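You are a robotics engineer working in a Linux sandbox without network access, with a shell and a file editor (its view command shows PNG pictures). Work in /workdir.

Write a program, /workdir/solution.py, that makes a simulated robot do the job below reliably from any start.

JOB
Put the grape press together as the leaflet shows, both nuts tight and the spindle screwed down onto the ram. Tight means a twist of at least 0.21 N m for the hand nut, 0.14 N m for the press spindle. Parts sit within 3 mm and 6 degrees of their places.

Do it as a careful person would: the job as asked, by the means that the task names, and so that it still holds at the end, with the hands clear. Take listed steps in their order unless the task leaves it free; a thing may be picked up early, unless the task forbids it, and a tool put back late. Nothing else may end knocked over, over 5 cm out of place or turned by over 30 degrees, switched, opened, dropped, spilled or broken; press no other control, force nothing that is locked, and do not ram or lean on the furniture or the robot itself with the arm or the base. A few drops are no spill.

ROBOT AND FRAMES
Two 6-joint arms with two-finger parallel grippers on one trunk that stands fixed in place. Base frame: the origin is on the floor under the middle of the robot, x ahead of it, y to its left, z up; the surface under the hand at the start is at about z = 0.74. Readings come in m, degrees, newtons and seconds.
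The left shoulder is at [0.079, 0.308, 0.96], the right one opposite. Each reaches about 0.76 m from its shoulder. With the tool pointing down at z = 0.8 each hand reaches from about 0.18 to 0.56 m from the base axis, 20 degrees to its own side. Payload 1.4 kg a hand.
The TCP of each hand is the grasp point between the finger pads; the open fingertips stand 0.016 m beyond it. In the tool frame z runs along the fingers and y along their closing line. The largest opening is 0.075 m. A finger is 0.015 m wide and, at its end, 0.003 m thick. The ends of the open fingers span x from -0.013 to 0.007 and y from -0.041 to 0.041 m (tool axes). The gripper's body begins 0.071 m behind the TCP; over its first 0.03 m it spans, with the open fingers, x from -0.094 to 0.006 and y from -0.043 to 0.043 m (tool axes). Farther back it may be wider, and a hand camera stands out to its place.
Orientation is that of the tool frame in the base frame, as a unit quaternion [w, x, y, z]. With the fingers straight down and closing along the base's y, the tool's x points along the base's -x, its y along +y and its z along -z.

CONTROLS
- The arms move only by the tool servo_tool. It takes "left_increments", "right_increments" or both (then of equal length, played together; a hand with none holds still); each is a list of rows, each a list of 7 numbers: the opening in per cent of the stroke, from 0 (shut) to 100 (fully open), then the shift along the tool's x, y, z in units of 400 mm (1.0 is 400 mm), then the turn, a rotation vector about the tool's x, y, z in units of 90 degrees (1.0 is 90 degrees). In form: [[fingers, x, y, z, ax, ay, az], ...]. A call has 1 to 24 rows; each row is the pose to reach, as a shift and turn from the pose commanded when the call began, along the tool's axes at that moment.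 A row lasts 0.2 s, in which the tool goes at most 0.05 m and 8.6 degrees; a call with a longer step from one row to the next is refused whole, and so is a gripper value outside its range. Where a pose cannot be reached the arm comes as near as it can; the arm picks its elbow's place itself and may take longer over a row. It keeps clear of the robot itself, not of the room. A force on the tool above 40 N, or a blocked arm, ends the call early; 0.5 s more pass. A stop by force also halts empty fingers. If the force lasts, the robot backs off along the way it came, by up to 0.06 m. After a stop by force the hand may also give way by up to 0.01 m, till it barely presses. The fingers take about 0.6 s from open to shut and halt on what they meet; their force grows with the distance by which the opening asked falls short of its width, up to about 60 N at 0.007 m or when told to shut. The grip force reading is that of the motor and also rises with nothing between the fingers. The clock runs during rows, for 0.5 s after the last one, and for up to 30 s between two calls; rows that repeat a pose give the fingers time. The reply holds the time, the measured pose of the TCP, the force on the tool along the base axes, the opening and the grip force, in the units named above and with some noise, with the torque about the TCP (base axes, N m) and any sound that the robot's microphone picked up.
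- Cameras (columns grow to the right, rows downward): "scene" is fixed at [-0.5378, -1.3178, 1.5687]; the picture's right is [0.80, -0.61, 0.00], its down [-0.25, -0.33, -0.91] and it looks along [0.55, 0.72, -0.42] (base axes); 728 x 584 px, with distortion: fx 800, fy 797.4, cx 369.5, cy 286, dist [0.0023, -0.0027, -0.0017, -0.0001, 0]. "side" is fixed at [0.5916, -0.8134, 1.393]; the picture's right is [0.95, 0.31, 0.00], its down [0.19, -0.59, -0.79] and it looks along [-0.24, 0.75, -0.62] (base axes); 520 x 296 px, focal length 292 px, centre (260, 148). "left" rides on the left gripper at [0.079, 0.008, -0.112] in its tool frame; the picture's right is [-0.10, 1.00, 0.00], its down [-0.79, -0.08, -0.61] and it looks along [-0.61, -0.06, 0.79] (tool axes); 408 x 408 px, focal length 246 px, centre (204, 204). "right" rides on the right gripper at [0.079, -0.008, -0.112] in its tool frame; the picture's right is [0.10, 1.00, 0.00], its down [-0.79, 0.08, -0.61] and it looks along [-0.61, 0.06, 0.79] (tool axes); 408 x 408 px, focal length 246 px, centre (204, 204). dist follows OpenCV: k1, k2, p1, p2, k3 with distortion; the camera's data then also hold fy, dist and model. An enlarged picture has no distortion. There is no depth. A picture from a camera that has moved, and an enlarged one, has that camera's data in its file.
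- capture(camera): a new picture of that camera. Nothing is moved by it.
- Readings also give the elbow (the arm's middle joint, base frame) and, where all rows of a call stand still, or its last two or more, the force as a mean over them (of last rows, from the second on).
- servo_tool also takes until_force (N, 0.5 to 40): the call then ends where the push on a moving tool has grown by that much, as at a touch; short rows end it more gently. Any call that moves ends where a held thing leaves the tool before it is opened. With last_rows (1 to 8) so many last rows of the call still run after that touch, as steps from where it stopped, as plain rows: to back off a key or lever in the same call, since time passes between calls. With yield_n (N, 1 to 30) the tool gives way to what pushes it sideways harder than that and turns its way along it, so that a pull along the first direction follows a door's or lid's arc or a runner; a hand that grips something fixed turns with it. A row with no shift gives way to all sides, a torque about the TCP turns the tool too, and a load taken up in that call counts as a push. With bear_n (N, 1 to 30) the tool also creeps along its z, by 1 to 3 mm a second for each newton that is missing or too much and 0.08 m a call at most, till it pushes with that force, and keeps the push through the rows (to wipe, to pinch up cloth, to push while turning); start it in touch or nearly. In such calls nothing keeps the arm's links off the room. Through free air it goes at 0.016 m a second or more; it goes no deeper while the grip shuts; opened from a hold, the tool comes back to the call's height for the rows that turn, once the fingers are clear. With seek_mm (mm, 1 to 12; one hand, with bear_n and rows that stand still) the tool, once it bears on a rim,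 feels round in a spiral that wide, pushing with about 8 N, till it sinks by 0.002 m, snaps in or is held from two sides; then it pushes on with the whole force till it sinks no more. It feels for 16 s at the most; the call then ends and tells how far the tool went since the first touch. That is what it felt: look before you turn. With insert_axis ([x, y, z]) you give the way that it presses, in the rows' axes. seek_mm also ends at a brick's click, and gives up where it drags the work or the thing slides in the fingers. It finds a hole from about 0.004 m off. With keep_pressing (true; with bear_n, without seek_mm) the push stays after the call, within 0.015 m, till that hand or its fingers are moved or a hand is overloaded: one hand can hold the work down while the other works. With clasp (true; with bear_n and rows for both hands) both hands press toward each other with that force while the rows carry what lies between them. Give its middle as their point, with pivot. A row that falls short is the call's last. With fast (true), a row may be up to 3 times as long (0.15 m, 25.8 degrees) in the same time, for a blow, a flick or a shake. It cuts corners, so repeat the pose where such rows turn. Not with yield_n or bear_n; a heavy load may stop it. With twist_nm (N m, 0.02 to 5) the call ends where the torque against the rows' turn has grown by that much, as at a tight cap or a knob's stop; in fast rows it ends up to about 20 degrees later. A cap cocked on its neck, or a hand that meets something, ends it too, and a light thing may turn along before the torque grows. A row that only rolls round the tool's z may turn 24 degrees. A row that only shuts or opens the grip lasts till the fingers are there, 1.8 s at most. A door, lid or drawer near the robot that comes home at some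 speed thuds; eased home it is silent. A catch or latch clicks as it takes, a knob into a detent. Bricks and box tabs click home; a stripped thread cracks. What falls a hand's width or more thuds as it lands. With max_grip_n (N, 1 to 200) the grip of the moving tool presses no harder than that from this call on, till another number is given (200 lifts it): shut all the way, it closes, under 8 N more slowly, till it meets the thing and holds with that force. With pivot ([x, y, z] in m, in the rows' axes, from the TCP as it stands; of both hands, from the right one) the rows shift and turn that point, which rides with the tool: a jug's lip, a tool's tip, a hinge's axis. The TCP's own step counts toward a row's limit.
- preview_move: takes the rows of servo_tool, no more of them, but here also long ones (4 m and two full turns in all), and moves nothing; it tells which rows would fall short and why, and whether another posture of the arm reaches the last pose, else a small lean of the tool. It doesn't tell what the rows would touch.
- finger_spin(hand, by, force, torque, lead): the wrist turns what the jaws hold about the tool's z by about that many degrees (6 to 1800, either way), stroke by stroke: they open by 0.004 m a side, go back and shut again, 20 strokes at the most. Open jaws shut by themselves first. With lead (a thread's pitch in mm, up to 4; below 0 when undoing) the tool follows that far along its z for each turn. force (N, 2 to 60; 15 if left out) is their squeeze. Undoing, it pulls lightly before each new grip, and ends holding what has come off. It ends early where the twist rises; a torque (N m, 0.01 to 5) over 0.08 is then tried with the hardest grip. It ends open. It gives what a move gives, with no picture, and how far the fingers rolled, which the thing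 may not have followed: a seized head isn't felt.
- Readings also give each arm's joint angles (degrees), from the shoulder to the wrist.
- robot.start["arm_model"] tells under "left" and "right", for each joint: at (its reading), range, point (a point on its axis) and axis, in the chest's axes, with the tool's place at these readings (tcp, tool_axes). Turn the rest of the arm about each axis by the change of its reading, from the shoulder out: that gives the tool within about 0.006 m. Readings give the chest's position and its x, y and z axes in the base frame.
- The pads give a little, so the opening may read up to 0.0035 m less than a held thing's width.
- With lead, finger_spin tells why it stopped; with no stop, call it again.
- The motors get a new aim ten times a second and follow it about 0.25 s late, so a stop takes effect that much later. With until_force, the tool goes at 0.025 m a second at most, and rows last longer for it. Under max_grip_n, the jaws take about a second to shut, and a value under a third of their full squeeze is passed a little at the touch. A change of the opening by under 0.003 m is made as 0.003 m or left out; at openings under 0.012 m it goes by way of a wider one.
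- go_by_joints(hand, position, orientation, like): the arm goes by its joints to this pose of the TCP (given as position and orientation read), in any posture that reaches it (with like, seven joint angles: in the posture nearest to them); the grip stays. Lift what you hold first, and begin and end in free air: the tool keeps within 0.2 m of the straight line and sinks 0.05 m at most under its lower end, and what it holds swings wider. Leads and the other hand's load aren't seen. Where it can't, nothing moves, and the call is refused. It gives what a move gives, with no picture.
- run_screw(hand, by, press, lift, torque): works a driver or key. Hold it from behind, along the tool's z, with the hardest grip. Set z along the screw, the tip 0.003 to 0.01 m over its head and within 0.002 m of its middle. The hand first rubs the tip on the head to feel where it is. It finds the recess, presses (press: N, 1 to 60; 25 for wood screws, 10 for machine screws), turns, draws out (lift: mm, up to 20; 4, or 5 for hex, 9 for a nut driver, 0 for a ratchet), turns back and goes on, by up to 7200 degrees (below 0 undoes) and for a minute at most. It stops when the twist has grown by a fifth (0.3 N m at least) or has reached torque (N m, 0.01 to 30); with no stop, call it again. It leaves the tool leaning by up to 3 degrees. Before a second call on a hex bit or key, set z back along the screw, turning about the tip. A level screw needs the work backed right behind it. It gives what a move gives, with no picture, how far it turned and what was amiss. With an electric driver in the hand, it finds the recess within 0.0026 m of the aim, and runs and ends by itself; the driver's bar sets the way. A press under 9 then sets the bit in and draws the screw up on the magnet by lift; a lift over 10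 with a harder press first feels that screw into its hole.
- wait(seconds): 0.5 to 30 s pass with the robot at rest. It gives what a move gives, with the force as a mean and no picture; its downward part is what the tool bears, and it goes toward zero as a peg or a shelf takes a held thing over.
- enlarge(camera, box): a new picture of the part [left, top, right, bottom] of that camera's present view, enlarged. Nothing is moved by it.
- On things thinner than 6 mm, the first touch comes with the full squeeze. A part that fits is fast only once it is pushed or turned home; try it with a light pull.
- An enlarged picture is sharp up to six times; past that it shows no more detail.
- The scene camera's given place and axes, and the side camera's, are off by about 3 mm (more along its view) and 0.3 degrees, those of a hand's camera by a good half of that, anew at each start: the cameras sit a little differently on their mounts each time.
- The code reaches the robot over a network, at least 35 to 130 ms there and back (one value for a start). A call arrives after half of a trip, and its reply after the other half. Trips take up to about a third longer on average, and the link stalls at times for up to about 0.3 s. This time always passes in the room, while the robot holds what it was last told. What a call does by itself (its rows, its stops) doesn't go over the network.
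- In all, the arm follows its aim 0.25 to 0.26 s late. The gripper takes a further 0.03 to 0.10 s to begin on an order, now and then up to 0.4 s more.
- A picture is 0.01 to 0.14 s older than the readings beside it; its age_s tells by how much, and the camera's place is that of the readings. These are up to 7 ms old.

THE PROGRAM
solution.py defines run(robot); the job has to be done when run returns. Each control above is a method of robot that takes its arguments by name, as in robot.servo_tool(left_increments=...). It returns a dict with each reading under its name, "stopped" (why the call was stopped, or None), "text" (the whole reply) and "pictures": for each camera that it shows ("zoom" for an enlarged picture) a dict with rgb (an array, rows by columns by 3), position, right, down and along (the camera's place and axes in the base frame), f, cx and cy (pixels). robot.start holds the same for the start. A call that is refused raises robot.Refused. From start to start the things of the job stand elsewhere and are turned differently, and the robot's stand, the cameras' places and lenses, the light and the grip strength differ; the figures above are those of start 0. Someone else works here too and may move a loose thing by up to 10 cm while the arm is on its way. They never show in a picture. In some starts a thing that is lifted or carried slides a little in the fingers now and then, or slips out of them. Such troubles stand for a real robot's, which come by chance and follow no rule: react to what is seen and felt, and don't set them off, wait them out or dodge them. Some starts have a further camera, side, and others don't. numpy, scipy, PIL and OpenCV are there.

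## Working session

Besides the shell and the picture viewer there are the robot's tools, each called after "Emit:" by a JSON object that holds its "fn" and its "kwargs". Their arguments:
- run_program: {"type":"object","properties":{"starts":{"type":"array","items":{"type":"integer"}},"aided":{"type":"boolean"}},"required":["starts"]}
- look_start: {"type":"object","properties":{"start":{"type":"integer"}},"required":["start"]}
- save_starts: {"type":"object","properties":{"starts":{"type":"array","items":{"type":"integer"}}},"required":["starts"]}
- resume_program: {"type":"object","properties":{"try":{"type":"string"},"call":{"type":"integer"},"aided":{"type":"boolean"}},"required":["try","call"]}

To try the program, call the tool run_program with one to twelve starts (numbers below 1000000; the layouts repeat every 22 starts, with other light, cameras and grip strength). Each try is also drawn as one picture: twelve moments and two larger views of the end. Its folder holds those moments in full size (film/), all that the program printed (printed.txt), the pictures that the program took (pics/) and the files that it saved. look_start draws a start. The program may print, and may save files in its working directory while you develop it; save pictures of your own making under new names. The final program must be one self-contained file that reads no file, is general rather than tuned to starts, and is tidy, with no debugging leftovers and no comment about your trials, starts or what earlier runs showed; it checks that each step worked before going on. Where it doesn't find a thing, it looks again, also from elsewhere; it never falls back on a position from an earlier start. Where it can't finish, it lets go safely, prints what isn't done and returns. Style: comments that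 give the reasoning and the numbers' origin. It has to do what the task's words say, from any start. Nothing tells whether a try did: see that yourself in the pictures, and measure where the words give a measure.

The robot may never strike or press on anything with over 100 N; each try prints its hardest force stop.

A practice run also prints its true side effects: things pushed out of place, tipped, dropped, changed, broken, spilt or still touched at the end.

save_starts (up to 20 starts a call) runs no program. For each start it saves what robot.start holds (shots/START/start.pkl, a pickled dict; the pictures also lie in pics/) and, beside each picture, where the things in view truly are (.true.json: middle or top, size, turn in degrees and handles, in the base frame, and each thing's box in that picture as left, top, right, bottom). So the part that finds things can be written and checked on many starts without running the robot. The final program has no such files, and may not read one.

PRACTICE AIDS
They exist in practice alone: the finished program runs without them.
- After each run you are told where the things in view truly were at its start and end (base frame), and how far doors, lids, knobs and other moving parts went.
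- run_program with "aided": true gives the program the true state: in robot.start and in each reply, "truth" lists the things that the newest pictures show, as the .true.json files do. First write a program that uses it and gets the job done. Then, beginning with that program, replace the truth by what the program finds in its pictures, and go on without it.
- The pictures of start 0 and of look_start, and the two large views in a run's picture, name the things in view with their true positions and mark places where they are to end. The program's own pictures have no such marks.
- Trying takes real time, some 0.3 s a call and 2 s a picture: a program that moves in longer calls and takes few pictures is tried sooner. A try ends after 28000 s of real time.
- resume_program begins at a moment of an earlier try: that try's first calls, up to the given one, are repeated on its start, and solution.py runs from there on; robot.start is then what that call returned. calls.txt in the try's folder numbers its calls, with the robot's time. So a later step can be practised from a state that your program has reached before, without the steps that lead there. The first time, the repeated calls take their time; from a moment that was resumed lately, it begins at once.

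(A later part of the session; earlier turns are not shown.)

```bash
cd /workdir; wc -l src/*.py; cat build.sh; cat exp/dbg.py; free -m
```

```text
   123 src/a_math.py
   290 src/b_arm.py
   354 src/c_shapes.py
   318 src/d_vision.py
   138 src/e_kinds.py
   120 src/f_belief.py
   530 src/g_world.py
   305 src/h_plan.py
   376 src/i_work.py
   289 src/j_job.py
  2843 total
#!/bin/bash
cd /workdir; cat src/*.py "$@" > solution.py; python3 -m pyflakes solution.py 2>/dev/null | head; python3 -c "import ast;ast.parse(open('/workdir/solution.py').read())"


# ======== development hooks
import pickle,time,traceback,sys
np.set_printoptions(precision=1,suppress=True,linewidth=200)
_L=open('say.txt','w'); G={'pic':0,'call':0,'t':0,'truth':[]}
def say(*a): print('[%d]'%G['call'],*a,file=_L,flush=True)
def v6(s): return '(%s|%s)'%(' '.join('%.1f'%(x/MM) for x in s[:3]),' '.join('%.1f'%(x/DEG) for x in s[3:]))
NAMES={'press pan':PAN,'strainer dish':DISH,'basket half':HALF,'brass staple':STAPLE,'spacer tube':TUBE,'press ram':RAM,'crossbar':BAR,'hand nut':NUT,'press spindle':SPINDLE,'spacer holder':TUBE_STAND,'press parts holder':HOLDER,'press leaflet':LEAFLET}
CEN={PAN:(0,-14,85),HALF:(32,0,42.5),LEAFLET:(0,159,-19.5)}
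def centre(kind,pose): return apply(pose,np.array(CEN[kind])*MM if kind in CEN else kind.shape.middle)
class Spy:
    def __init__(s,r): s.r=r; s.start=r.start; s.log=[]; s.Refused=r.Refused
    def __getattr__(s,n):
        def f(**k):
            G['call']+=1
            try: r=getattr(s.r,n)(**k)
            except s.Refused as e: say('REFUSED',n,e); raise
            G['last']=r; G['t']=r.get('time_s',G['t'])
            if r.get('pictures') and 'truth' in r: t=r['truth']; G['truth']=t['things'] if isinstance(t,dict) else t
            if r.get('pictures'):
                p=next(iter(r['pictures'].values())); G['npic']=G.get('npic',-1)+1; G.setdefault('pics',[]).append((G['npic'],{a:b for a,b in p.items() if a!='rgb'},k.get('box'),G['call']))
            if r.get('stopped'): say('STOP',r['stopped'])
            snd=[l for l in r.get('text','').splitlines() if 'sound' in l.lower() or 'heard' in l.lower()]
            if snd: say('SOUND',snd)
            s.log.append((n,k,{a:b for a,b in r.items() if a not in('pictures','truth')})); return r
        return f
def wrapm(cls,name,before=None,after=None):
    f=getattr(cls,name)
    def g(s,*a,**k):
        if before: before(s,*a,**k)
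        r=f(s,*a,**k)
        if after: after(s,r,*a,**k)
        return r
    setattr(cls,name,g)
def tr(thing):
    c=[t for t in G['truth'] if NAMES.get(t['name']) is thing.kind]
    return min(c,key=lambda t:norm(centre(thing.kind,thing.pose)-t['centre'])) if c else None
def flush_pic():
    if G.get('im') is not None and G.get('drawn'): cv2.imwrite('ov%04d.jpg'%G['imcall'],G['im'],[cv2.IMWRITE_JPEG_QUALITY,85])
    G['im']=None
def _pic(s,view,camera,points=None):
    flush_pic(); G['im']=cv2.resize(view.rgb.astype('u1')[...,::-1],None,fx=1.5,fy=1.5,interpolation=cv2.INTER_CUBIC); G['imcall']=G['call']; G['drawn']=0; G['zoom']=points is not None
wrapm(World,'picture',after=_pic)
def status(fit,im,k=1.5):
    v=fit.view; k=len(im)/v.size[1]; o=fit.shape.outline(inv(fit.pose)[:3,3]); p,l=o[:2]; ok=v.inside(v.project(apply(fit.pose,p)))
    if fit.hidden: ok&=~fit.hidden(l)
    if ok.sum()<2: return
    px,nr,_=trace(v,fit.pose,o.only(ok)); off,cl=v.edges_near(px,nr,2)
    for u,o,c in zip((px+.5)*k-.5,off,cl): cv2.circle(im,tuple((u*16).round().astype(int)),16,(0,255,0) if c>.25 and abs(o)<1.3 else (255,128,0) if c>.25 else (0,0,255),-1,cv2.LINE_AA,4)
def _fit(s,fit,view,camera,thing,*a,**k): G['fit']=fit; G.setdefault('fits',[]).append(fit)
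wrapm(World,'fit',after=_fit)
_track=World.track
def track(s,view,camera,thing):
    G['fit']=None; G['fits']=[]; b=inv(camera.pose)@thing.pose; r=_track(s,view,camera,thing); f=G['fit']
    if f is not None and f.pixels>0:
        status(f,G['im']); G['drawn']=1
        if thing in G.get('watch',()) or r is False:
            G.setdefault('notes',[]).append('%s%s %s %.2f/%.2f/%.2f d%.1f'%('z:' if G['zoom'] else '',thing.kind.name.split()[-1][:4],{True:'ok',False:'GONE',None:'no'}[r],f.share,f.support,f.colour,norm(apply(inv(camera.pose)@thing.pose,thing.shape.middle)-apply(b,thing.shape.middle))/MM))
    return r
World.track=track
_study=Worker.glance
def study(s,thing,place=None,*a,**k):
    G['watch']=[thing]+([place.owner] if place and place.owner else []); G['notes']=[]
    try: return _study(s,thing,place,*a,**k)
    finally:
        o=''; t=tr(thing)
        if place:
            o='miss'+v6(place.miss(thing)); tp=place.owner and tr(place.owner)
            if t and tp:
                R=turn(-Z*tp['yaw']*DEG)[:3,:3]; e=place.owner.pose[:3,:3].T@(centre(thing.kind,thing.pose)-centre(place.owner.kind,place.owner.pose))-R@np.subtract(t['centre'],tp['centre']); o+=' err%s t%s'%(e/MM,t['tilt'])
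        elif t: o='tilt%s'%t['tilt']
        say('  study',', '.join(G['notes']),o); G['watch']=[]; flush_pic()
Worker.glance=study
def lean(T): return math.acos(-T[2,2])/DEG
wrapm(Worker,'pick',lambda s,t,g:say('PICK',s.arm.side,t.kind.name,'at',t.middle/MM,'cost %.1f'%g.cost,'t=%.0f'%G['t']),lambda s,r,t,g:say(' held',v6(step_to(g.square.pose,t.grip.pose)),'open %.1f'%(s.arm.opening/MM),'tilt %.0f'%lean(s.hand.pose)))
wrapm(Worker,'put',lambda s,t,p,*a:say('PUT',s.arm.side,t.kind.name,p.owner and p.owner.kind.name,p.pose[:3,3]/MM,'t=%.0f'%G['t']))
wrapm(Worker,'settle',lambda s,*a:G.update(c0=G['call'],e0=gap(s.hand.pose,a[0])),lambda s,r,T,*a:say('   settle',v6(G['e0']),G['call']-G['c0'],v6(gap(s.hand.pose,T))))
wrapm(Worker,'creep',lambda s,*a:G.update(c0=G['call']),lambda s,r,T,w:say('   creep',w/MM,G['call']-G['c0'],'lag %.1f'%(r/MM),v6(gap(T,s.hand.pose))))
wrapm(Worker,'screw',lambda s,t,th,g,a:say('SCREW',s.arm.side,t.kind.name,'lean %.0f'%lean(g.pose),a[[0,-1]]/DEG,'t=%.0f'%G['t']))
wrapm(Worker,'lower',None,lambda s,r,T,*a:say('   lower',r,v6(gap(T,s.hand.pose))))
wrapm(Worker,'travel',lambda s,q:G.update(c0=G['call']),lambda s,r,q:say('   travel',G['call']-G['c0'],v6(gap(s.arm.tool(q),s.hand.pose))))
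def _conf(s,r,thing,camera,rivals):
    t=tr(thing); f=max(G['fits'],key=lambda f:f.merit); g=rivals[0][0]; P=camera.pose@f.pose; e=t and (centre(thing.kind,P)-t['centre'])/MM
    if G.get('im') is not None: status(f,G['im']); G['drawn']=1
    say('  confirm',thing.kind.name,r,'%.2f/%.2f/%.2f'%(g.share,g.support,g.colour),'z %.2f/%.2f e%.2f'%(f.support,f.colour,f.ends),np.round(centre(thing.kind,P)/MM),'tilt %.0f'%(math.acos(min(1,P[2,2]))/DEG),e,'WRONG' if t and thing.kind is not LEAFLET and r!=(norm(e)<25) else '')
wrapm(World,'confirm',lambda *a:G.update(fits=[]),_conf)
wrapm(Job,'survey',None,lambda s,r,*a:say('SURVEY missing',[t.kind.name for t in s.world.things if not t.known]))
_ti=Trouble.__init__
def _tinit(s,*a):
    _ti(s,*a)
    if 'no hand gets' not in a[0]: say('TROUBLE',*a); print('T%d'%G['call'],*a)
Trouble.__init__=_tinit
import io,base64,zlib
def _consts():
    c={'SIEVE':SIEVE}
    for i,k in enumerate(KINDS):
        c['k%d'%i]=k; c['s%d'%i]=k.shape
        for j,g in enumerate(k.grips): c['g%d_%d'%(i,j)]=g
    return c
def snapshot(job,name):
    ids={id(v):k for k,v in _consts().items()}; ids[id(job.world.robot)]='robot'
    for k,v in list(globals().items()):
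        if isinstance(v,type) and v.__module__==Job.__module__: ids[id(v)]='C:'+k
    class P(pickle.Pickler):
        def persistent_id(s,o): return ids.get(id(o))
    for c in job.world.cameras.values(): c.whole.rgb=c.whole.tones=c.whole.blind=None
    P(open(name,'wb')).dump(job)
Thing.perched=False; World.strays=[]; Grip.bite=5
def restore(data,robot):
    c=dict(_consts(),robot=robot)
    class U(pickle.Unpickler):
        def persistent_load(s,k): return globals()[k[2:]] if k.startswith('C:') else c[k]
    return U(io.BytesIO(data)).load()
def _snap(s,goal):
    G['job']=s
    if G.get('skip'): return
    say('GOAL',goal.kind.name); snapshot(s,'job%04d.pkl'%G['call'])
wrapm(Job,'complete',_snap)
wrapm(Worker,'tug',lambda s,p,g,w:say('TUG',s.arm.side,p.pose[:3,3]/MM,yaw_of(p.pose)/DEG,w),lambda s,r,p,g,w:say(' TUGGED',p.pose[:3,3]/MM,yaw_of(p.pose)/DEG))
wrapm(World,'lose',lambda s,t:say('LOSE',t.kind.name,t.middle/MM))
wrapm(Job,'move_aside',lambda s,t,w:say('PICK ASIDE',t.kind.name,'for',w.kind.name))
EV=[]
def _code(place):
    job=G['job']
    if place is None: return None
    if place.owner is None: return ('table',KINDS.index(place.kind),place.local)
    for i,r in enumerate(job.world.racks):
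        if r is place: return ('rack',i)
    for i,st in enumerate(job.steps):
        for j,g in enumerate(st):
            if g is place: return ('goal',i,j)
            if getattr(g,'start',None) is place: return ('start',i,j)
def _th(t): return (KINDS.index(t.kind),t.middle,t.held)
def event(cls,name,enc):
    f=getattr(cls,name)
    def g(s,*a,**k):
        if G.get('inev'): return f(s,*a,**k)
        w=G['job'].world; G['inev']=1; G['pics']=[]; e=dict(name=name,call=G['call'],arms=[(h.arm.q.copy(),h.arm.read.copy(),h.arm.opening) for h in w.hands],**enc(s,*a,**k))
        try: return f(s,*a,**k)
        finally: G['inev']=0; e['pics']=G['pics']; e['truth']=G['truth']; EV.append(e)
    setattr(cls,name,g)
event(World,'look',lambda s,h,*a:dict(side=h.arm.side))
event(World,'search',lambda s,h,*a:dict(side=h.arm.side))
event(Worker,'study',lambda s,t,p=None:dict(side=s.arm.side,thing=_th(t),place=_code(p)))
event(Worker,'glance',lambda s,t,p=None,m=0:dict(side=s.arm.side,thing=_th(t),place=_code(p)))
event(World,'bed',lambda s,t,p:dict(thing=_th(t),place=_code(p)))
event(World,'grasp',lambda s,h,t,g:dict(side=h.arm.side,thing=_th(t),grip=g.pose))
event(World,'release',lambda s,t,p:dict(thing=_th(t),place=_code(p)))
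wrapm(Job,'__init__',None,lambda s,r,robot:G.update(job=s))
RESUME=None
def _resumed(robot):
    G['call']=RESUME[0]; job=restore(zlib.decompress(base64.b64decode(RESUME[1])),robot); G['job']=job
    if len(RESUME)>2: return RESUME[2](job)
    print(job.assemble()); job.persist(job.clear_hands,tries=3)
_run0=run
def _run(robot): return _resumed(robot) if RESUME else _run0(robot)
def run(robot):
    robot=Spy(robot); t0=time.time(); c0=time.process_time()
    try: _run(robot)
    except BaseException: say(traceback.format_exc()); print(traceback.format_exc()[-120:])
    finally:
        flush_pic(); pickle.dump(robot.log,open('log.pkl','wb')); pickle.dump((robot.start,EV),open('events.pkl','wb')); print('calls',G['call'],'real %.0f cpu %.0f sim %.0f'%(time.time()-t0,time.process_time()-c0,G['t']))

_follow=Arm.follow
def _fol(s,path,*a,**k):
    r=_follow(s,path,*a,**k)
    if G.get('clutched'): say('   twist',G['clutched'],r,(s.torque*100).round(),v6(gap(s.tool(path[-1]),s.read)))
    return r
Arm.follow=_fol
wrapm(Arm,'fingers',lambda s,w,**k:G.update(clutched=0))
wrapm(Worker,'clutch',None,lambda s,r,t,f:G.update(clutched=round(f)))
_pf0=World.propose_fallen
def _pf1(s,view,camera,thing):
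    t0=time.time(); r=_pf0(s,view,camera,thing); t=[t for t in G['truth'] if NAMES.get(t['name']) is thing.kind]
    say('  fallen',thing.kind.name,'%.0fs'%(time.time()-t0),*[(*np.round(centre(thing.kind,p)/MM).astype(int).tolist(),round(math.acos(min(1,p[2,2]))/DEG)) for p in r[:3]],'true',*[(*np.round(np.array(x['centre'])/MM).astype(int).tolist(),x['tilt']) for x in t]); return r
World.propose_fallen=_pf1
               total        used        free      shared  buff/cache   available
Mem:            3984         372        3368          13         493        3612
Swap:              0           0           0
```

```bash
cd /workdir; cat src/a_*.py src/b_arm.py
```

```text
import collections
import contextlib
import itertools
import math
from functools import cached_property
from typing import NamedTuple

import cv2
import numpy as np
from numpy.lib.stride_tricks import sliding_window_view
from scipy.sparse.csgraph import shortest_path
from scipy.spatial import KDTree

# ---------------------------------------------------------------------------
# Poses: 4 x 4 matrices, metres and radians unless a name says otherwise
# ---------------------------------------------------------------------------
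MM = 0.001
DEG = math.pi / 180
X, Y, Z = np.eye(3)


def unit(v):
    v = np.asarray(v, float)
    return v / np.maximum(np.linalg.norm(v, axis=-1, keepdims=True), 1e-12)


def norm(v):
    return float(np.linalg.norm(v))


def lengths(v):
    return np.sqrt(np.einsum("...i,...i", v, v))


def wrap(angle):
    return (angle + math.pi) % math.tau - math.pi


def shift(x=0.0, y=0.0, z=0.0):
    T = np.eye(4)
    T[:3, 3] = x, y, z
    return T


def turn(vector, about=None):
    """The turn by a rotation vector, about the origin or about a given point."""
    T = np.eye(4)
    T[:3, :3] = cv2.Rodrigues(np.asarray(vector, float))[0]
    if about is not None:
        T[:3, 3] = about - T[:3, :3] @ about
    return T


def turn_of(T):
    """The rotation vector of a pose."""
    R = T[:3, :3]
    v = np.array([R[2, 1] - R[1, 2], R[0, 2] - R[2, 0], R[1, 0] - R[0, 1]]) / 2
    if norm(v) < 1e-3 and np.trace(R) < 0:
        return cv2.Rodrigues(np.ascontiguousarray(R))[0].ravel()
    return unit(v) * math.atan2(norm(v), (np.trace(R) - 1) / 2)


def inv(T):
    U = np.eye(4)
    U[:3, :3] = T[:3, :3].T
    U[:3, 3] = -T[:3, :3].T @ T[:3, 3]
    return U


def apply(T, points):
    return np.asarray(points, float) @ T[:3, :3].T + T[:3, 3]


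def nudged(T, step):
    """T shifted by step[:3] and turned about its own origin by step[3:], both along the base axes."""
    return shift(*step[:3]) @ turn(step[3:], T[:3, 3]) @ T


def gap(A, B):
    """The step that nudges A onto B."""
    return np.r_[B[:3, 3] - A[:3, 3], turn_of(B @ inv(A))]


def moved(T, step):
    """T shifted by step[:3] and turned by step[3:], both along its own axes."""
    return T @ shift(*step[:3]) @ turn(step[3:])


def step_to(A, B):
    """The step that moves A onto B."""
    D = inv(A) @ B
    return np.r_[D[:3, 3], turn_of(D)]


def adjoint(T):
    """Turns a small step along T's own axes into the same motion, told in the frame that T is given in."""
    A = np.zeros((6, 6))
    A[:3, :3] = A[3:, 3:] = T[:3, :3]
    A[:3, 3:] = np.cross(T[:3, 3], T[:3, :3].T).T
    return A


def spread(mm, degrees):
    """The covariance of a step. Either value may be one number or one for each axis."""
    return np.diag(np.r_[np.ones(3) * mm * MM, np.ones(3) * degrees * DEG] ** 2)


def ramp(value, zero, one):
    return np.clip((value - zero) / (one - zero), 0, 1)


def placed(x, y, z, yaw=0.0):
    return shift(x, y, z) @ turn(Z * yaw)


def yaw_of(T):
    return math.atan2(T[1, 0], T[0, 0])


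def swing(a, b):
    """The shortest rotation vector that takes direction a to direction b."""
    c = np.cross(a, b)
    return unit(c) * math.atan2(norm(c), np.dot(a, b))


# ---------------------------------------------------------------------------
# The arms. Link lengths and joint ranges are those of robot.start["arm_model"], put in one
# form for both sides: yaw, three pitches, wrist yaw and roll.
# ---------------------------------------------------------------------------
SHOULDER = np.array([0.06, 0.3, 0.0])       # the left yaw axis, from the chest
SHOULDER_OFFSET, UPPER_ARM, WRIST_LINK = 0.02, 0.264, 0.074
FOREARM = np.array([-0.06, 0.0, 0.245])
WRIST_TO_TCP = np.array([0.044, 0.0, 0.1663])
# The yaw is kept to the front, and the elbow (straight at 14 degrees) always a little bent.
LOWEST = np.array([-135, -86, 27, -86, -84, -116]) * DEG
HIGHEST = np.array([135, 116, 172, 86, 84, 116]) * DEG
# How far each joint's friction lets it stand from its command, as the readings show.
PLAY = np.array([0.2, 0.8, 0.5, 0.45, 0.45, 0.47]) * DEG
STIR = 0.04 * DEG                                   # less than this, a joint isn't asked to move
STIFFNESS = np.array([80, 80, 80, 10, 10, 10])      # N m per radian, from how far a push bends the arm
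FRICTION_FORCE = 20                                 # N; a reading above this is no longer the joints' friction
STROKE = 0.075
ROW_SHIFT, ROW_TURN, MOST_ROWS = 0.048, 8.4 * DEG, 24   # just within what servo_tool takes

# A finger's sections as the cameras show them, in mm in the tool frame: z, front x, back x, thickness.
FINGER = np.array([[16, 6, -5, 2.5], [0, 6.5, -14.5, 4.5], [-20, 8, -32.5, 9.5], [-52, 6, -60, 22]])


def spins(axis, angles):
    """A stack of poses, turned about base axis 0, 1 or 2."""
    i, j = (axis + 1) % 3, (axis + 2) % 3
    T = np.tile(np.eye(4), np.shape(angles) + (1, 1))
    T[..., i, i] = T[..., j, j] = np.cos(angles)
    T[..., j, i] = np.sin(angles)
    T[..., i, j] = -T[..., j, i]
    return T


def finger_balls():
    """Balls (x, y, z, radius) that fill the finger on the +y side of a shut gripper."""
    balls = []
    for z in (14.5, 10.5, 6, 0, -7, -15, -24, -35, -47):
        front, back, thick = (np.interp(-z, -FINGER[:, 0], FINGER[:, k]) for k in (1, 2, 3))
        count = math.ceil((front - back - thick) / max(4.0, 0.7 * thick)) + 1
        balls += [(x, thick / 2, z, thick / 2) for x in np.linspace(front - thick / 2, back + thick / 2, count)]
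    return np.array(balls + [(-68, 10, -52, 10), (-84, 10, -52, 10)]) * MM


def body_balls(sign):
    """Balls for the gripper's body, its roll motor, and the camera on its stalk."""
    balls = [(x, y, -76, 17) for x in (-8, -32, -56, -80) for y in (-40, -14, 14, 40)]
    balls += [(-44, 0, z, 35) for z in (-105, -135)]
    balls += [(x, 4 * sign, -123, 7) for x in range(0, 71, 14)] + [(86, 8 * sign, -121, 14)]
    return np.array(balls) * MM


FINGER_BALLS = finger_balls()
FINGERS = 2 * len(FINGER_BALLS)
LINK_BALLS = {1: np.array([(0, 0, z, 45) for z in (120, 180)] + [(0, 0, 264, 55)]) * MM,
              2: np.array([(-55, 0, 20, 52)] + [(-60, 0, z, 34) for z in (75, 115, 155, 195)] + [(-60, 0, 245, 45)]) * MM,
              3: np.array([(0, 0, 74, 40), (-45, 0, 70, 36)]) * MM}
# The shoulder's housing and the upper arm, as preview_move guards them: x, lowest z, highest z and radius of a rod.
OWN_LINKS = np.array([(15, -110, 14, 56), (8, -18, 264, 41)]) * MM


class Chain:
    """The geometry of one arm. Every method takes single values or stacks of them."""

    def __init__(self, side, chest):
        self.sign = 1 if side == "left" else -1
        self.base = np.asarray(chest, float) + SHOULDER * [1, self.sign, 1]
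        self.body = body_balls(self.sign)

    def frames(self, q):
        """The frame of each joint, then that of the tool."""
        q = np.asarray(q)
        offsets = self.base, X * SHOULDER_OFFSET, Z * UPPER_ARM, FOREARM, Z * WRIST_LINK, 0 * Z
        frames, T = [], np.eye(4)
        for k, (axis, offset) in enumerate(zip((2, 1, 1, 1, 0, 2), offsets)):
            T = T @ shift(*offset) @ spins(axis, q[..., k])
            frames.append(T)
        return frames + [T @ shift(*WRIST_TO_TCP)]

    def tool(self, q):
        return self.frames(q)[-1]

    def jacobian(self, q):
        """How the TCP shifts and the tool turns (base axes) with each joint."""
        frames = self.frames(q)
        axes = [T[:3, axis] for T, axis in zip(frames, (2, 1, 1, 1, 0, 2))]
        return np.array([np.r_[np.cross(a, frames[-1][:3, 3] - T[:3, 3]), a] for a, T in zip(axes, frames)]).T

    def joints(self, T):
        """The elbow-up joints for a tool pose. Out of reach, the elbow comes out straight."""
        R = T[..., :3, :3]
        wrist = T[..., :3, 3] - R @ WRIST_TO_TCP - self.base
        yaw = np.arctan2(wrist[..., 1], wrist[..., 0])
        L = spins(2, -yaw)[..., :3, :3] @ R
        pitch = np.arctan2(L[..., 0, 2], L[..., 2, 2]) % math.tau
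        sideways = -np.arcsin(np.clip(L[..., 1, 2], -1, 1))
        roll = np.arctan2(L[..., 1, 0], L[..., 1, 1])
        out = np.hypot(wrist[..., 0], wrist[..., 1]) - SHOULDER_OFFSET - WRIST_LINK * np.sin(pitch)
        up = wrist[..., 2] - WRIST_LINK * np.cos(pitch)
        a, b = UPPER_ARM, norm(FOREARM)
        bend = np.arccos(np.clip((out ** 2 + up ** 2 - a * a - b * b) / (2 * a * b), -1, 1))
        shoulder = np.arctan2(out, up) - np.arctan2(b * np.sin(bend), a + b * np.cos(bend))
        elbow = bend + math.atan2(-FOREARM[0], FOREARM[2])
        return np.stack([yaw, shoulder, elbow, pitch - shoulder - elbow, sideways, roll], axis=-1)

    def balls(self, q, opening):
        """Centres and radii of balls that fill the arm: first the fingers, then the body, then the links."""
        frames = self.frames(q)
        finger = FINGER_BALLS + [0, opening / 2, 0, 0]
        groups = [(frames[-1], np.vstack([finger, finger * [1, -1, 1, 1], self.body]))]
        groups += [(frames[k], balls) for k, balls in LINK_BALLS.items()]
        centres = [balls[:, :3] @ np.swapaxes(T[..., :3, :3], -1, -2) + T[..., None, :3, 3] for T, balls in groups]
        return np.concatenate(centres, axis=-2), np.concatenate([balls[:, 3] for _, balls in groups])

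    def folded(self, q):
        """How far the gripper's body and camera are from the arm's own shoulder and upper arm."""
        frames, rooms = self.frames(q), []
        for frame, (x, low, high, radius) in zip(frames, OWN_LINKS):
            T = np.linalg.inv(frame) @ frames[-1]
            points = self.body[:, :3] @ np.swapaxes(T[..., :3, :3], -1, -2) + T[..., None, :3, 3] - X * x
            points[..., 2] -= np.clip(points[..., 2], low, high)
            rooms.append((lengths(points) - self.body[:, 3] - radius).min(axis=-1))
        return np.minimum(*rooms)


def slack(q):
    """How far the joint nearest to an end of its range is from it; below zero, the pose is out of reach."""
    return np.minimum(q - LOWEST, HIGHEST - q).min(axis=-1)


def row_lengths(poses):
    """The steps from pose to pose, as shares of the longest row."""
    steps = np.array([gap(A, B) for A, B in zip(poses, poses[1:])])
    return np.maximum(lengths(steps[:, :3]) / ROW_SHIFT, lengths(steps[:, 3:]) / ROW_TURN)


def read_pose(reply, side):
    w, *v = unit(reply[side + "_orientation"])
    return shift(*reply[side + "_position"]) @ turn(unit(v) * 2 * math.atan2(norm(v), w))


class Trouble(Exception):
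    """A step didn't work out. The job takes stock and tries it again."""


class Arm(Chain):
    """Drives one arm to joint values as they are read, making up for the joints' friction and sag.

    A joint stays put while its command lies within a band round it, and trails at that band's end when
    it moves. The band's middle and half width (play) are learnt as the arm works.
    """

    def __init__(self, robot, side):
        super().__init__(side, robot.start["chest position"])
        self.robot, self.side = robot, side
        self.note(robot.start)
        self.command = self.read.copy()
        self.width = STROKE                  # the opening asked for
        self.weight, self.lever = 0.0, 0 * Z
        self.forget()

    def forget(self):
        self.band = np.c_[np.zeros(6), PLAY]
        self.band_doubt = np.tile(np.diag([0.3 * DEG, 0.2 * DEG]) ** 2, (6, 1, 1))

    def note(self, reply):
        self.read = read_pose(reply, self.side)
        self.q = self.joints(self.read)
        self.angles = list(reply[self.side + "_joint angles"])
        self.opening = reply[self.side + "_opening"]
        self.force = norm(reply[self.side + "_ft_force"])
        self.torque = np.array(reply[self.side + "_ft_torque"])

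    def arrived(self, reply, command, expected=()):
        """Takes in the reply to a move. True if it was stopped for an `expected` reason; other stops are Trouble."""
        self.note(reply)
        stopped = reply["stopped"]
        self.command = self.read.copy() if stopped else command     # as the robot has it
        if stopped and not any(reason in stopped for reason in expected):
            raise Trouble(f"the {self.side} arm was stopped: {stopped}")
        return bool(stopped)

    def send(self, poses, widths=None, **options):
        """Commands the poses, a row each. With twist_nm: True if a knob stood fast, so that the twist grew or the pads slipped."""
        plan = list(zip(poses, widths or [self.width] * len(poses)))
        for first in range(0, len(plan), MOST_ROWS):
            part = plan[first:first + MOST_ROWS]
            steps = [(inv(self.command) @ T, width) for T, width in part]
            rows = [[100 * width / STROKE, *(D[:3, 3] / 0.4), *(turn_of(D) / (90 * DEG))] for D, width in steps]
            reply = self.robot.servo_tool(**{self.side + "_increments": np.array(rows).tolist()}, **options)
            command, self.width = part[-1]
            if self.arrived(reply, command, ("torque grew", "left the tool") if "twist_nm" in options else ()):
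                return True
        return False

    def rows_through(self, commands):
        """Poses through the joint commands, as few as the length of a row allows."""
        poses, q = [self.command], self.joints(self.command)
        for goal in commands:
            for count in itertools.count(1):
                more = list(self.tool(np.linspace(q, goal, count + 1)[1:]))
                if row_lengths(poses[-1:] + more).max() <= 1:
                    break
            poses, q = poses + more, goal
        return poses[1:]

    def carry(self, mass, point=(0, 0, 0)):
        """Tells the arm what it bears from now on, and where in the tool frame."""
        self.weight, self.lever = 9.81 * mass, np.array(point)
        self.band_doubt[1:4, 0, 0] += (0.2 * DEG) ** 2

    def sag(self, q):
        """How far the command has to lie from each joint for it to be in the middle of its band."""
        lift = np.r_[Z, np.cross(self.tool(q)[:3, :3] @ self.lever, Z)] * self.weight
        return self.band[:, 0] + lift @ self.jacobian(q) / STIFFNESS

    def lead(self, path):
        """Commands for a joint path, each at the end of the band toward which its joint moves."""
        play = self.band[:, 1]
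        ahead = np.clip(self.joints(self.command) - self.q - self.sag(self.q), -play, play)
        commands, last = [], self.q
        for q in path:
            moving = np.abs(q - last) > STIR
            ahead = np.where(moving, play * np.sign(q - last), ahead)
            if not commands:
                commands.append(last + self.sag(last) + ahead)      # takes up the play, so all joints start together
            last = np.where(moving, q, last)
            commands.append(last + self.sag(last) + ahead)
        return commands

    def follow(self, path, **options):
        """Moves along a joint path."""
        far = min(1.0, norm(path[-1] - self.q) / (60 * DEG))
        self.band_doubt += far * np.diag([0.2 * DEG, 0.08 * DEG]) ** 2
        poses = self.rows_through(self.lead(path))
        return self.send(poses + poses[-1:], **options)

    def jump(self, command):
        """A short step by joints: it is truer than rows are, and doesn't build on the last command."""
        T = self.tool(command)
        half = turn_of(T) / 2
        quaternion = [math.cos(norm(half)), *(unit(half) * math.sin(norm(half))).tolist()]
        try:
            reply = self.robot.go_by_joints(hand=self.side, position=T[:3, 3].tolist(), orientation=quaternion,
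                                            like=self.angles)
        except self.robot.Refused:
            self.send(self.rows_through([command]))
        else:
            self.arrived(reply, T)

    def step(self, q):
        """One jump toward joint values. How far each joint gets tells where its band ends."""
        before, command = self.q, self.lead([q])[-1]
        self.jump(command)
        way = np.sign(q - before) * (np.abs(q - before) > STIR)
        # A joint that didn't stir has its band's end a little farther still.
        stuck = (self.q - before) * way < 0.75 * STIR
        surprise = command - self.q - self.sag(self.q) - way * (self.band[:, 1] - 2 * STIR * stuck)
        for k in np.flatnonzero(way):
            h, P = np.array([1, way[k]]), self.band_doubt[k] + np.diag([0.05 * DEG, 0.01 * DEG]) ** 2
            gain = P @ h / (h @ P @ h + (0.13 * DEG) ** 2)
            self.band[k] += gain * surprise[k]
            self.band_doubt[k] = P - np.outer(gain, h @ P)
        self.band[:, 1] = np.clip(self.band[:, 1], 0.3 * PLAY, 3 * PLAY)

    def settle(self, q, within, tip=(0, 0, 0)):
        """Corrects in free air until `tip` (tool frame) is read that near its place, sideways.

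        Height counts half as much, and a turn by a lever of 0.04 m.
        """
        goal, sizes = self.tool(q) @ shift(*tip), []
        for _ in range(6):
            error = gap(self.read @ shift(*tip), goal)
            sizes.append(max(norm(error[:2]), abs(error[2]) / 2, 0.04 * norm(error[3:])))
            # A joint that breaks loose may overshoot once; an arm that is held up stays far off.
            stuck = len(sizes) > 2 and min(sizes[-3:]) > max(4 * MM, within, 0.7 * sizes[-3])
            if stuck or self.force > FRICTION_FORCE:
                self.forget()
                raise Trouble(f"something holds the {self.side} arm up")
            if sizes[-1] < within:
                break
            self.step(q)

    def relax(self):
        """Puts the command in the middle of the friction band, so that the arm pushes on nothing."""
        self.jump(self.q + self.sag(self.q))

    def fingers(self, width, **options):
        self.send([self.command], [min(width, STROKE)], **options)
```

```bash
cd /workdir; cat src/e_kinds.py src/f_belief.py
```

```text
# ---------------------------------------------------------------------------
# The kinds of things: how they lie on the table, and where the fingers can take them
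# ---------------------------------------------------------------------------
TABLE = 0.74
UPRIGHT = np.eye(4)
TOTTERS, TOPPLES = 9, 30    # the wobbles of a pose that may fall over, and of one that is sure to
LEANS = range(-50, 71, 10)
LEVEL = [side * lean for side in (-1, 1) for lean in range(50, 141, 15)]     # for a round part that lies on its side


def tipped(axis, degrees, height):
    """A way to lie: tipped about an axis, with the origin that many mm over the table."""
    return shift(0, 0, height * MM) @ turn(axis * degrees * DEG)


class Grip:
    """A pose of the tool in a part's frame, with the part's width there. The fingertips go `bite` mm past the spot."""

    def __init__(self, pose, width, cost=0.0, square=None, bite=0):
        self.pose, self.width, self.cost, self.square, self.bite = pose, width, cost, square or self, bite

    @cached_property
    def makeshifts(self):
        """The same grip a little askew or shallower, for tight spots. Shutting the fingers squares the part up."""
        grips = []
        # At the end of the arm's reach, a degree of lean decides.
        angles = [(tip, 0, 0) for tip in range(-5, 5)] + list(itertools.product((0, 5), (0, -12, 12, -22, 22), (0, -15, 15, -30, 30)))
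        for (tip, cant, twist), back in itertools.product(angles, (0, 2.5, 5)):
            askew = turn(Z * twist * DEG) @ turn(np.array([cant, -tip, 0]) * DEG, Z * 8 * MM)
            # Canted, one of the fingers falls short.
            bite = self.bite - back - abs(cant) * DEG * self.width / MM / 4
            grips.append(Grip(self.pose @ askew @ shift(0, 0, -back * MM), self.width + (abs(cant) + abs(twist) / 2) / 8 * MM,
                              self.cost + (abs(cant) + abs(twist)) / 8 + back / 4 + 4 * ramp(bite, 3.5, -1), self, bite))
        return grips


def grips(point, yaw, leans, depth, width, cost=0.0):
    """Grips with the pads on either side of `point` (mm), which lies `depth` beyond the TCP.

    The tool leans about its closing line, which gains reach. Leaning backward costs more: it puts the
    fingers between the camera and the part's lower end.
    """
    return [Grip(placed(*np.array(point) * MM, yaw * DEG) @ turn(Y * (180 - lean) * DEG) @ shift(0, 0, -depth * MM),
                 width * MM, cost + min(abs(lean), 90) * (0.01 if lean > 0 else 0.04), bite=FINGER[0, 0] - depth) for lean in leans]


class Kind:
    """`period` is the turn about its z (degrees) after which it looks the same; 0 for a smooth round thing.

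    `rests` are the ways it usually lies, `falls` those after a fall. It may be set down in the first few of
    them, at the costs given in `wobbles`. Set down in one of the `slants`, it falls over the right way up.
    `mass` (kg) is reckoned from how far it makes the arm sag.
    """

    def __init__(self, name, shape, count, period, mass=0.0, rests=(UPRIGHT,), falls=(), grips=(), wobbles=(0,), slants=()):
        self.name, self.shape, self.count, self.period, self.mass = name, shape, count, period, mass
        self.rests, self.falls, self.grips = list(rests), list(falls), grips
        self.layings = [*zip(self.rests + self.falls, wobbles), *((slant, TOPPLES) for slant in slants)]
        self.round = period < 90
        self.turns = spins(2, np.arange(0, 360, 15 if self.round else period) * DEG)    # all as good as each other
        self.stuff = int(np.bincount(shape.stuff, TELLING[shape.stuff]).argmax())

    def lying(self, step, rests):
        """Its poses on the table, `step` degrees apart, each with its middle over the origin."""
        poses = []
        for rest in rests:
            standing = abs(rest[2, 2]) > 0.99
            yaws = np.arange(0, max(self.period, 1) if standing else 360, step)
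            rolls = (0, self.period / 2) if self.round and self.period and not standing else (0,)
            for yaw, roll in itertools.product(yaws, rolls):
                pose = turn(Z * yaw * DEG) @ rest @ turn(Z * roll * DEG)
                poses.append(shift(*-apply(pose, self.shape.middle)[:2], TABLE) @ pose)
        return poses

    @cached_property
    def tumbles(self):
        """Its poses at any slant, some 22 degrees apart, each with its middle at the origin."""
        poses = []
        for tilt in np.linspace(0, math.pi, 9):
            for yaw in np.linspace(0, math.tau, max(1, round(16 * math.sin(tilt))), endpoint=False):
                rolls = [0] if self.round else np.arange(0, self.period, 22.5) * DEG
                poses += [turn(Z * yaw) @ turn(Y * tilt) @ turn(Z * roll) @ shift(*-self.shape.middle) for roll in rolls]
        return poses

    def stance(self, pose):
        """The pose with a round thing's roll taken out, so that its y lies level."""
        if not self.round:
            return pose
        axis, T = pose[:3, 2], pose.copy()
        T[:3, 1] = unit(np.cross(axis, X) if abs(axis[2]) > 0.9 else np.cross(Z, axis))
        T[:3, 0] = np.cross(T[:3, 1], axis)
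        return T


# The grips keep the fingertips 3 mm or more over what the part stands on, at any lean.
PAN = Kind("pan", pan_shape(), 1, 360,
           grips=[g for x in (-ROD_X, ROD_X) for yaw in range(0, 360, 20) for g in grips((x, 0, 65), yaw, (50, 60), 0, 10)])
LEAFLET = Kind("leaflet", leaflet_shape(), 1, 360, rests=[tipped(X, 60, 5)])
HOLDER = Kind("parts holder", holder_shape(), 1, 360)
TUBE_STAND = Kind("spacer holder", tube_stand_shape(), 1, 180)
LADEN_STAND = tube_stand_shape(laden=True)      # white on a pale table, it is easier to spot by its tubes
DISH = Kind("strainer dish", dish_shape(), 1, 0, 0.06,
            grips=[g for y in (-53.5, 53.5) for g in grips((0, y, 13), 0, LEANS[4:], 10, 3)])
SIEVE = sieve_shape()
HALF = Kind("basket half", half_shape(), 2, 360, 0.17, falls=[tipped(Y, 90, 66.3), tipped(Y, -90, -1.4)], wobbles=(0, 2, 2),
            # The more upright the tool, the farther back along the curved wall its pads come to bear.
            grips=[g for stave in range(-60, 61, 20) for side in (-1, 1) for lean in LEANS[4:11]
                   for g in grips(61 * radial(stave) + Z * 75, stave + side * min(96.5 - lean / 5, 96), [lean], 4, 8, abs(stave) / 60)]
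            + [g for y in (-71, 71) for yaw in (0, 180) for g in grips((EYE_X, y, 72), yaw, LEANS[6:], 6, 29, 4)]
            # For a half that lies down: an end stave by its free edge, or a stave by the very end of it.
            + [g for end in (-1, 1) for side, leans in ((-end, (-60, -90, -120)), (end, (90, 120)))
               for g in grips(61.7 * radial(80 * end) + Z * 38, 80 * end - 90 * side, leans, 9, 8, 2)]
            + [g for stave in (-60, -40, 40, 60) for side in (-90, 90) for z, lean in ((81, 60), (4, -120))
               for g in grips(61.7 * radial(stave) + Z * z, stave + side, [lean], 6, 8, 2)])
STAPLE = Kind("staple", staple_shape(), 2, 180, 0.03, [UPRIGHT, tipped(X, 90, 6)],
              [tipped(X, 180, 37.9), tipped(Y, 90, 15.9)], wobbles=(TOTTERS, 0.5),
              grips=grips((0, 0, 31.5), 90, range(-30, 31, 10), 9.5, 32) + grips((0, 0, 34), 0, LEANS, 10, 12, 0.5)
              + [g for side in (-1, 1) for g in grips((0, -2.5 * side, 31.5), 90, side * np.arange(40, 131, 10), 11, 32)]
              + [g for side in (-1, 1) for g in grips((0, -2.5 * side, 28), 90, side * np.array([130, 140, 150]), 11, 32, 1)]
              + grips((0, 0, 37.7), 0, LEANS[5:], 10, 12, 1.5))
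RAM = Kind("ram", ram_shape(), 1, 0, 0.12, falls=[tipped(Y, 111, 50.8)], wobbles=(0, 1),
           grips=grips((0, 0, 88), 0, LEANS, 4, 30) + grips((0, 0, 85), 0, LEVEL, 6, 30, 2))
TUBE = Kind("spacer tube", tube_shape(), 2, 0, 0.05, falls=[tipped(Y, 90, 9.5)], wobbles=(1, 2),
            grips=grips((0, 0, 100), 0, LEANS, 4, 19) + grips((0, 0, 80), 0, LEANS, 4, 19, 0.7)
            + grips((0, 0, 85), 0, LEVEL, 10, 19, 2))
BAR = Kind("crossbar", bar_shape(), 1, 180, 0.2, falls=[tipped(X, 90, 15)], slants=[tipped(X, 42, 10)],
           grips=[g for x in (0, -20, 20, -40, 40, -60, 60) for g in grips((x, 0, 15), 0, LEANS[1:10], 5, 30, abs(x) / 15)]
           + [Grip(tipped(X, -90, 0) @ g.pose, g.width, g.cost, bite=g.bite)        # for when it lies on its side
              for x in (0, -30, 30) for g in grips((x, -11, 8), 0, LEANS[3:10], 9, 22, abs(x) / 15)])
NUT = Kind("nut", nut_shape(), 2, 45, 0.02, falls=[tipped(Y, 90, 16), tipped(X, 180, NUT_HEIGHT)], wobbles=(0, 3),
           grips=grips((0, 0, 11.5), 0, LEANS, 10, 31) + grips((0, 0, 9), 0, [*LEVEL, -170, -150, 150, 170], 11, 31, 2))
SPINDLE = Kind("spindle", spindle_shape(), 1, 60, 0.07, [tipped(Y, 73, 5), tipped(X, 180, SPINDLE_LENGTH), UPRIGHT],
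               wobbles=(0, 3, TOTTERS), grips=grips((0, 0, 74.5), 0, range(-110, 131, 10), 6, 48)
               + [g for z in (25, 42) for side in (-1, 1) for g in grips((0, 0, z), 0, side * np.arange(50, 141, 10), 10, 11, 1)])
# Large things first: once they are known, their pieces can't be taken for small ones.
KINDS = PAN, LEAFLET, HALF, RAM, BAR, HOLDER, DISH, TUBE_STAND, TUBE, SPINDLE, NUT, STAPLE


# ---------------------------------------------------------------------------
# One Kalman filter holds the errors of the arms, the cameras and the things together. The
# readings are off by millimetres and degrees, so every picture also calibrates the arm.
# ---------------------------------------------------------------------------
class Frame:
    """A pose relative to a parent frame (None: the base), known to within a small step along its own axes."""

    def __init__(self, belief, parent, local, doubt):
        self.belief, self.parent, self.local = belief, parent, local
        self.terms = belief.add(self, doubt)

    @property
    def pose(self):
        return self.local if self.parent is None else self.parent.pose @ self.local

    def motions(self):
        """How each of the filter's terms would move this frame, told in the base frame."""
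        M = self.belief.motions(self.parent)
        M[:, self.terms] += adjoint(self.pose)
        return M

    def correct(self, error):
        self.local = moved(self.local, error)


class Hand(Frame):
    """Where an arm's tool truly is: each joint's reading is off by a fixed part and one that wanders with posture."""

    FIXED, WANDER, BACKLASH = 1.2 * DEG, 0.2 * DEG, 0.03 * DEG

    def __init__(self, belief, arm):
        super().__init__(belief, None, None, np.diag(np.repeat([self.FIXED, self.WANDER], 6)) ** 2)
        self.arm, self.errors, self.aged_at = arm, np.zeros(12), arm.q

    @property
    def offset(self):
        return self.errors[:6] + self.errors[6:]

    @property
    def q(self):
        return self.arm.q + self.offset

    @property
    def pose(self):
        return self.arm.tool(self.q)

    def motions(self):
        M = self.belief.motions(None)
        M[:, self.terms] = np.tile(adjoint(shift(*self.pose[:3, 3])) @ self.arm.jacobian(self.q), 2)
        return M

    def correct(self, error):
        self.errors += error

    def age(self):
        """Forgets the wandering part as far as the arm has moved; a joint that has stirred may have backlash."""
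        travel = np.abs(self.arm.q - self.aged_at)
        self.aged_at = self.arm.q
        kept = math.exp(-norm(travel) / (120 * DEG))
        terms, P = np.arange(self.terms.start + 6, self.terms.stop), self.belief.doubt
        self.errors[6:] *= kept
        P[terms] *= kept
        P[:, terms] *= kept
        P[terms, terms] += (1 - kept ** 2) * self.WANDER ** 2 + np.minimum(travel / 4, self.BACKLASH) ** 2


class Belief:
    def __init__(self):
        self.frames, self.doubt = [], np.zeros((0, 0))

    def add(self, frame, doubt):
        terms = slice(len(self.doubt), len(self.doubt) + len(doubt))
        self.doubt = np.pad(self.doubt, (0, len(doubt)))
        self.doubt[terms, terms] = doubt
        self.frames.append(frame)
        return terms

    def motions(self, frame):
        return np.zeros((6, len(self.doubt))) if frame is None else frame.motions()

    def between(self, frame, other):
        """The frame's pose in the other's, and how the filter's terms move it along its own axes."""
        pose = frame.pose
        H = adjoint(inv(pose)) @ (frame.motions() - self.motions(other))
        return pose if other is None else inv(other.pose) @ pose, H

    def doubt_between(self, frame, other):
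        H = self.between(frame, other)[1]
        return H @ self.doubt @ H.T

    def loosen(self, frame, doubt):
        self.doubt[frame.terms, frame.terms] += doubt

    def restart(self, frame, parent, local, doubt):
        frame.parent, frame.local = parent, local
        self.doubt[frame.terms] = self.doubt[:, frame.terms] = 0
        self.loosen(frame, doubt)

    def attach(self, frame, parent):
        """Lets the frame ride on another parent from now on."""
        local, H = self.between(frame, parent)
        frame.parent, frame.local = parent, local
        change = np.eye(len(self.doubt))
        change[frame.terms] = H
        self.doubt = change @ self.doubt @ change.T

    def fuse(self, frame, other, pose, weight, pull=0):
        """Takes in that the frame lies at `pose` in the other's, with that inverse covariance."""
        total = np.zeros(len(self.doubt))
        for _ in range(2):
            expected, H = self.between(frame, other)
            gain = self.doubt @ H.T @ np.linalg.inv(np.eye(6) + weight @ H @ self.doubt @ H.T)
            errors = gain @ (weight @ (step_to(expected, pose) + H @ total) + pull)
            for each in self.frames:
                each.correct((errors - total)[each.terms])
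            total = errors
        self.doubt -= gain @ weight @ H @ self.doubt
        self.doubt = (self.doubt + self.doubt.T) / 2
```

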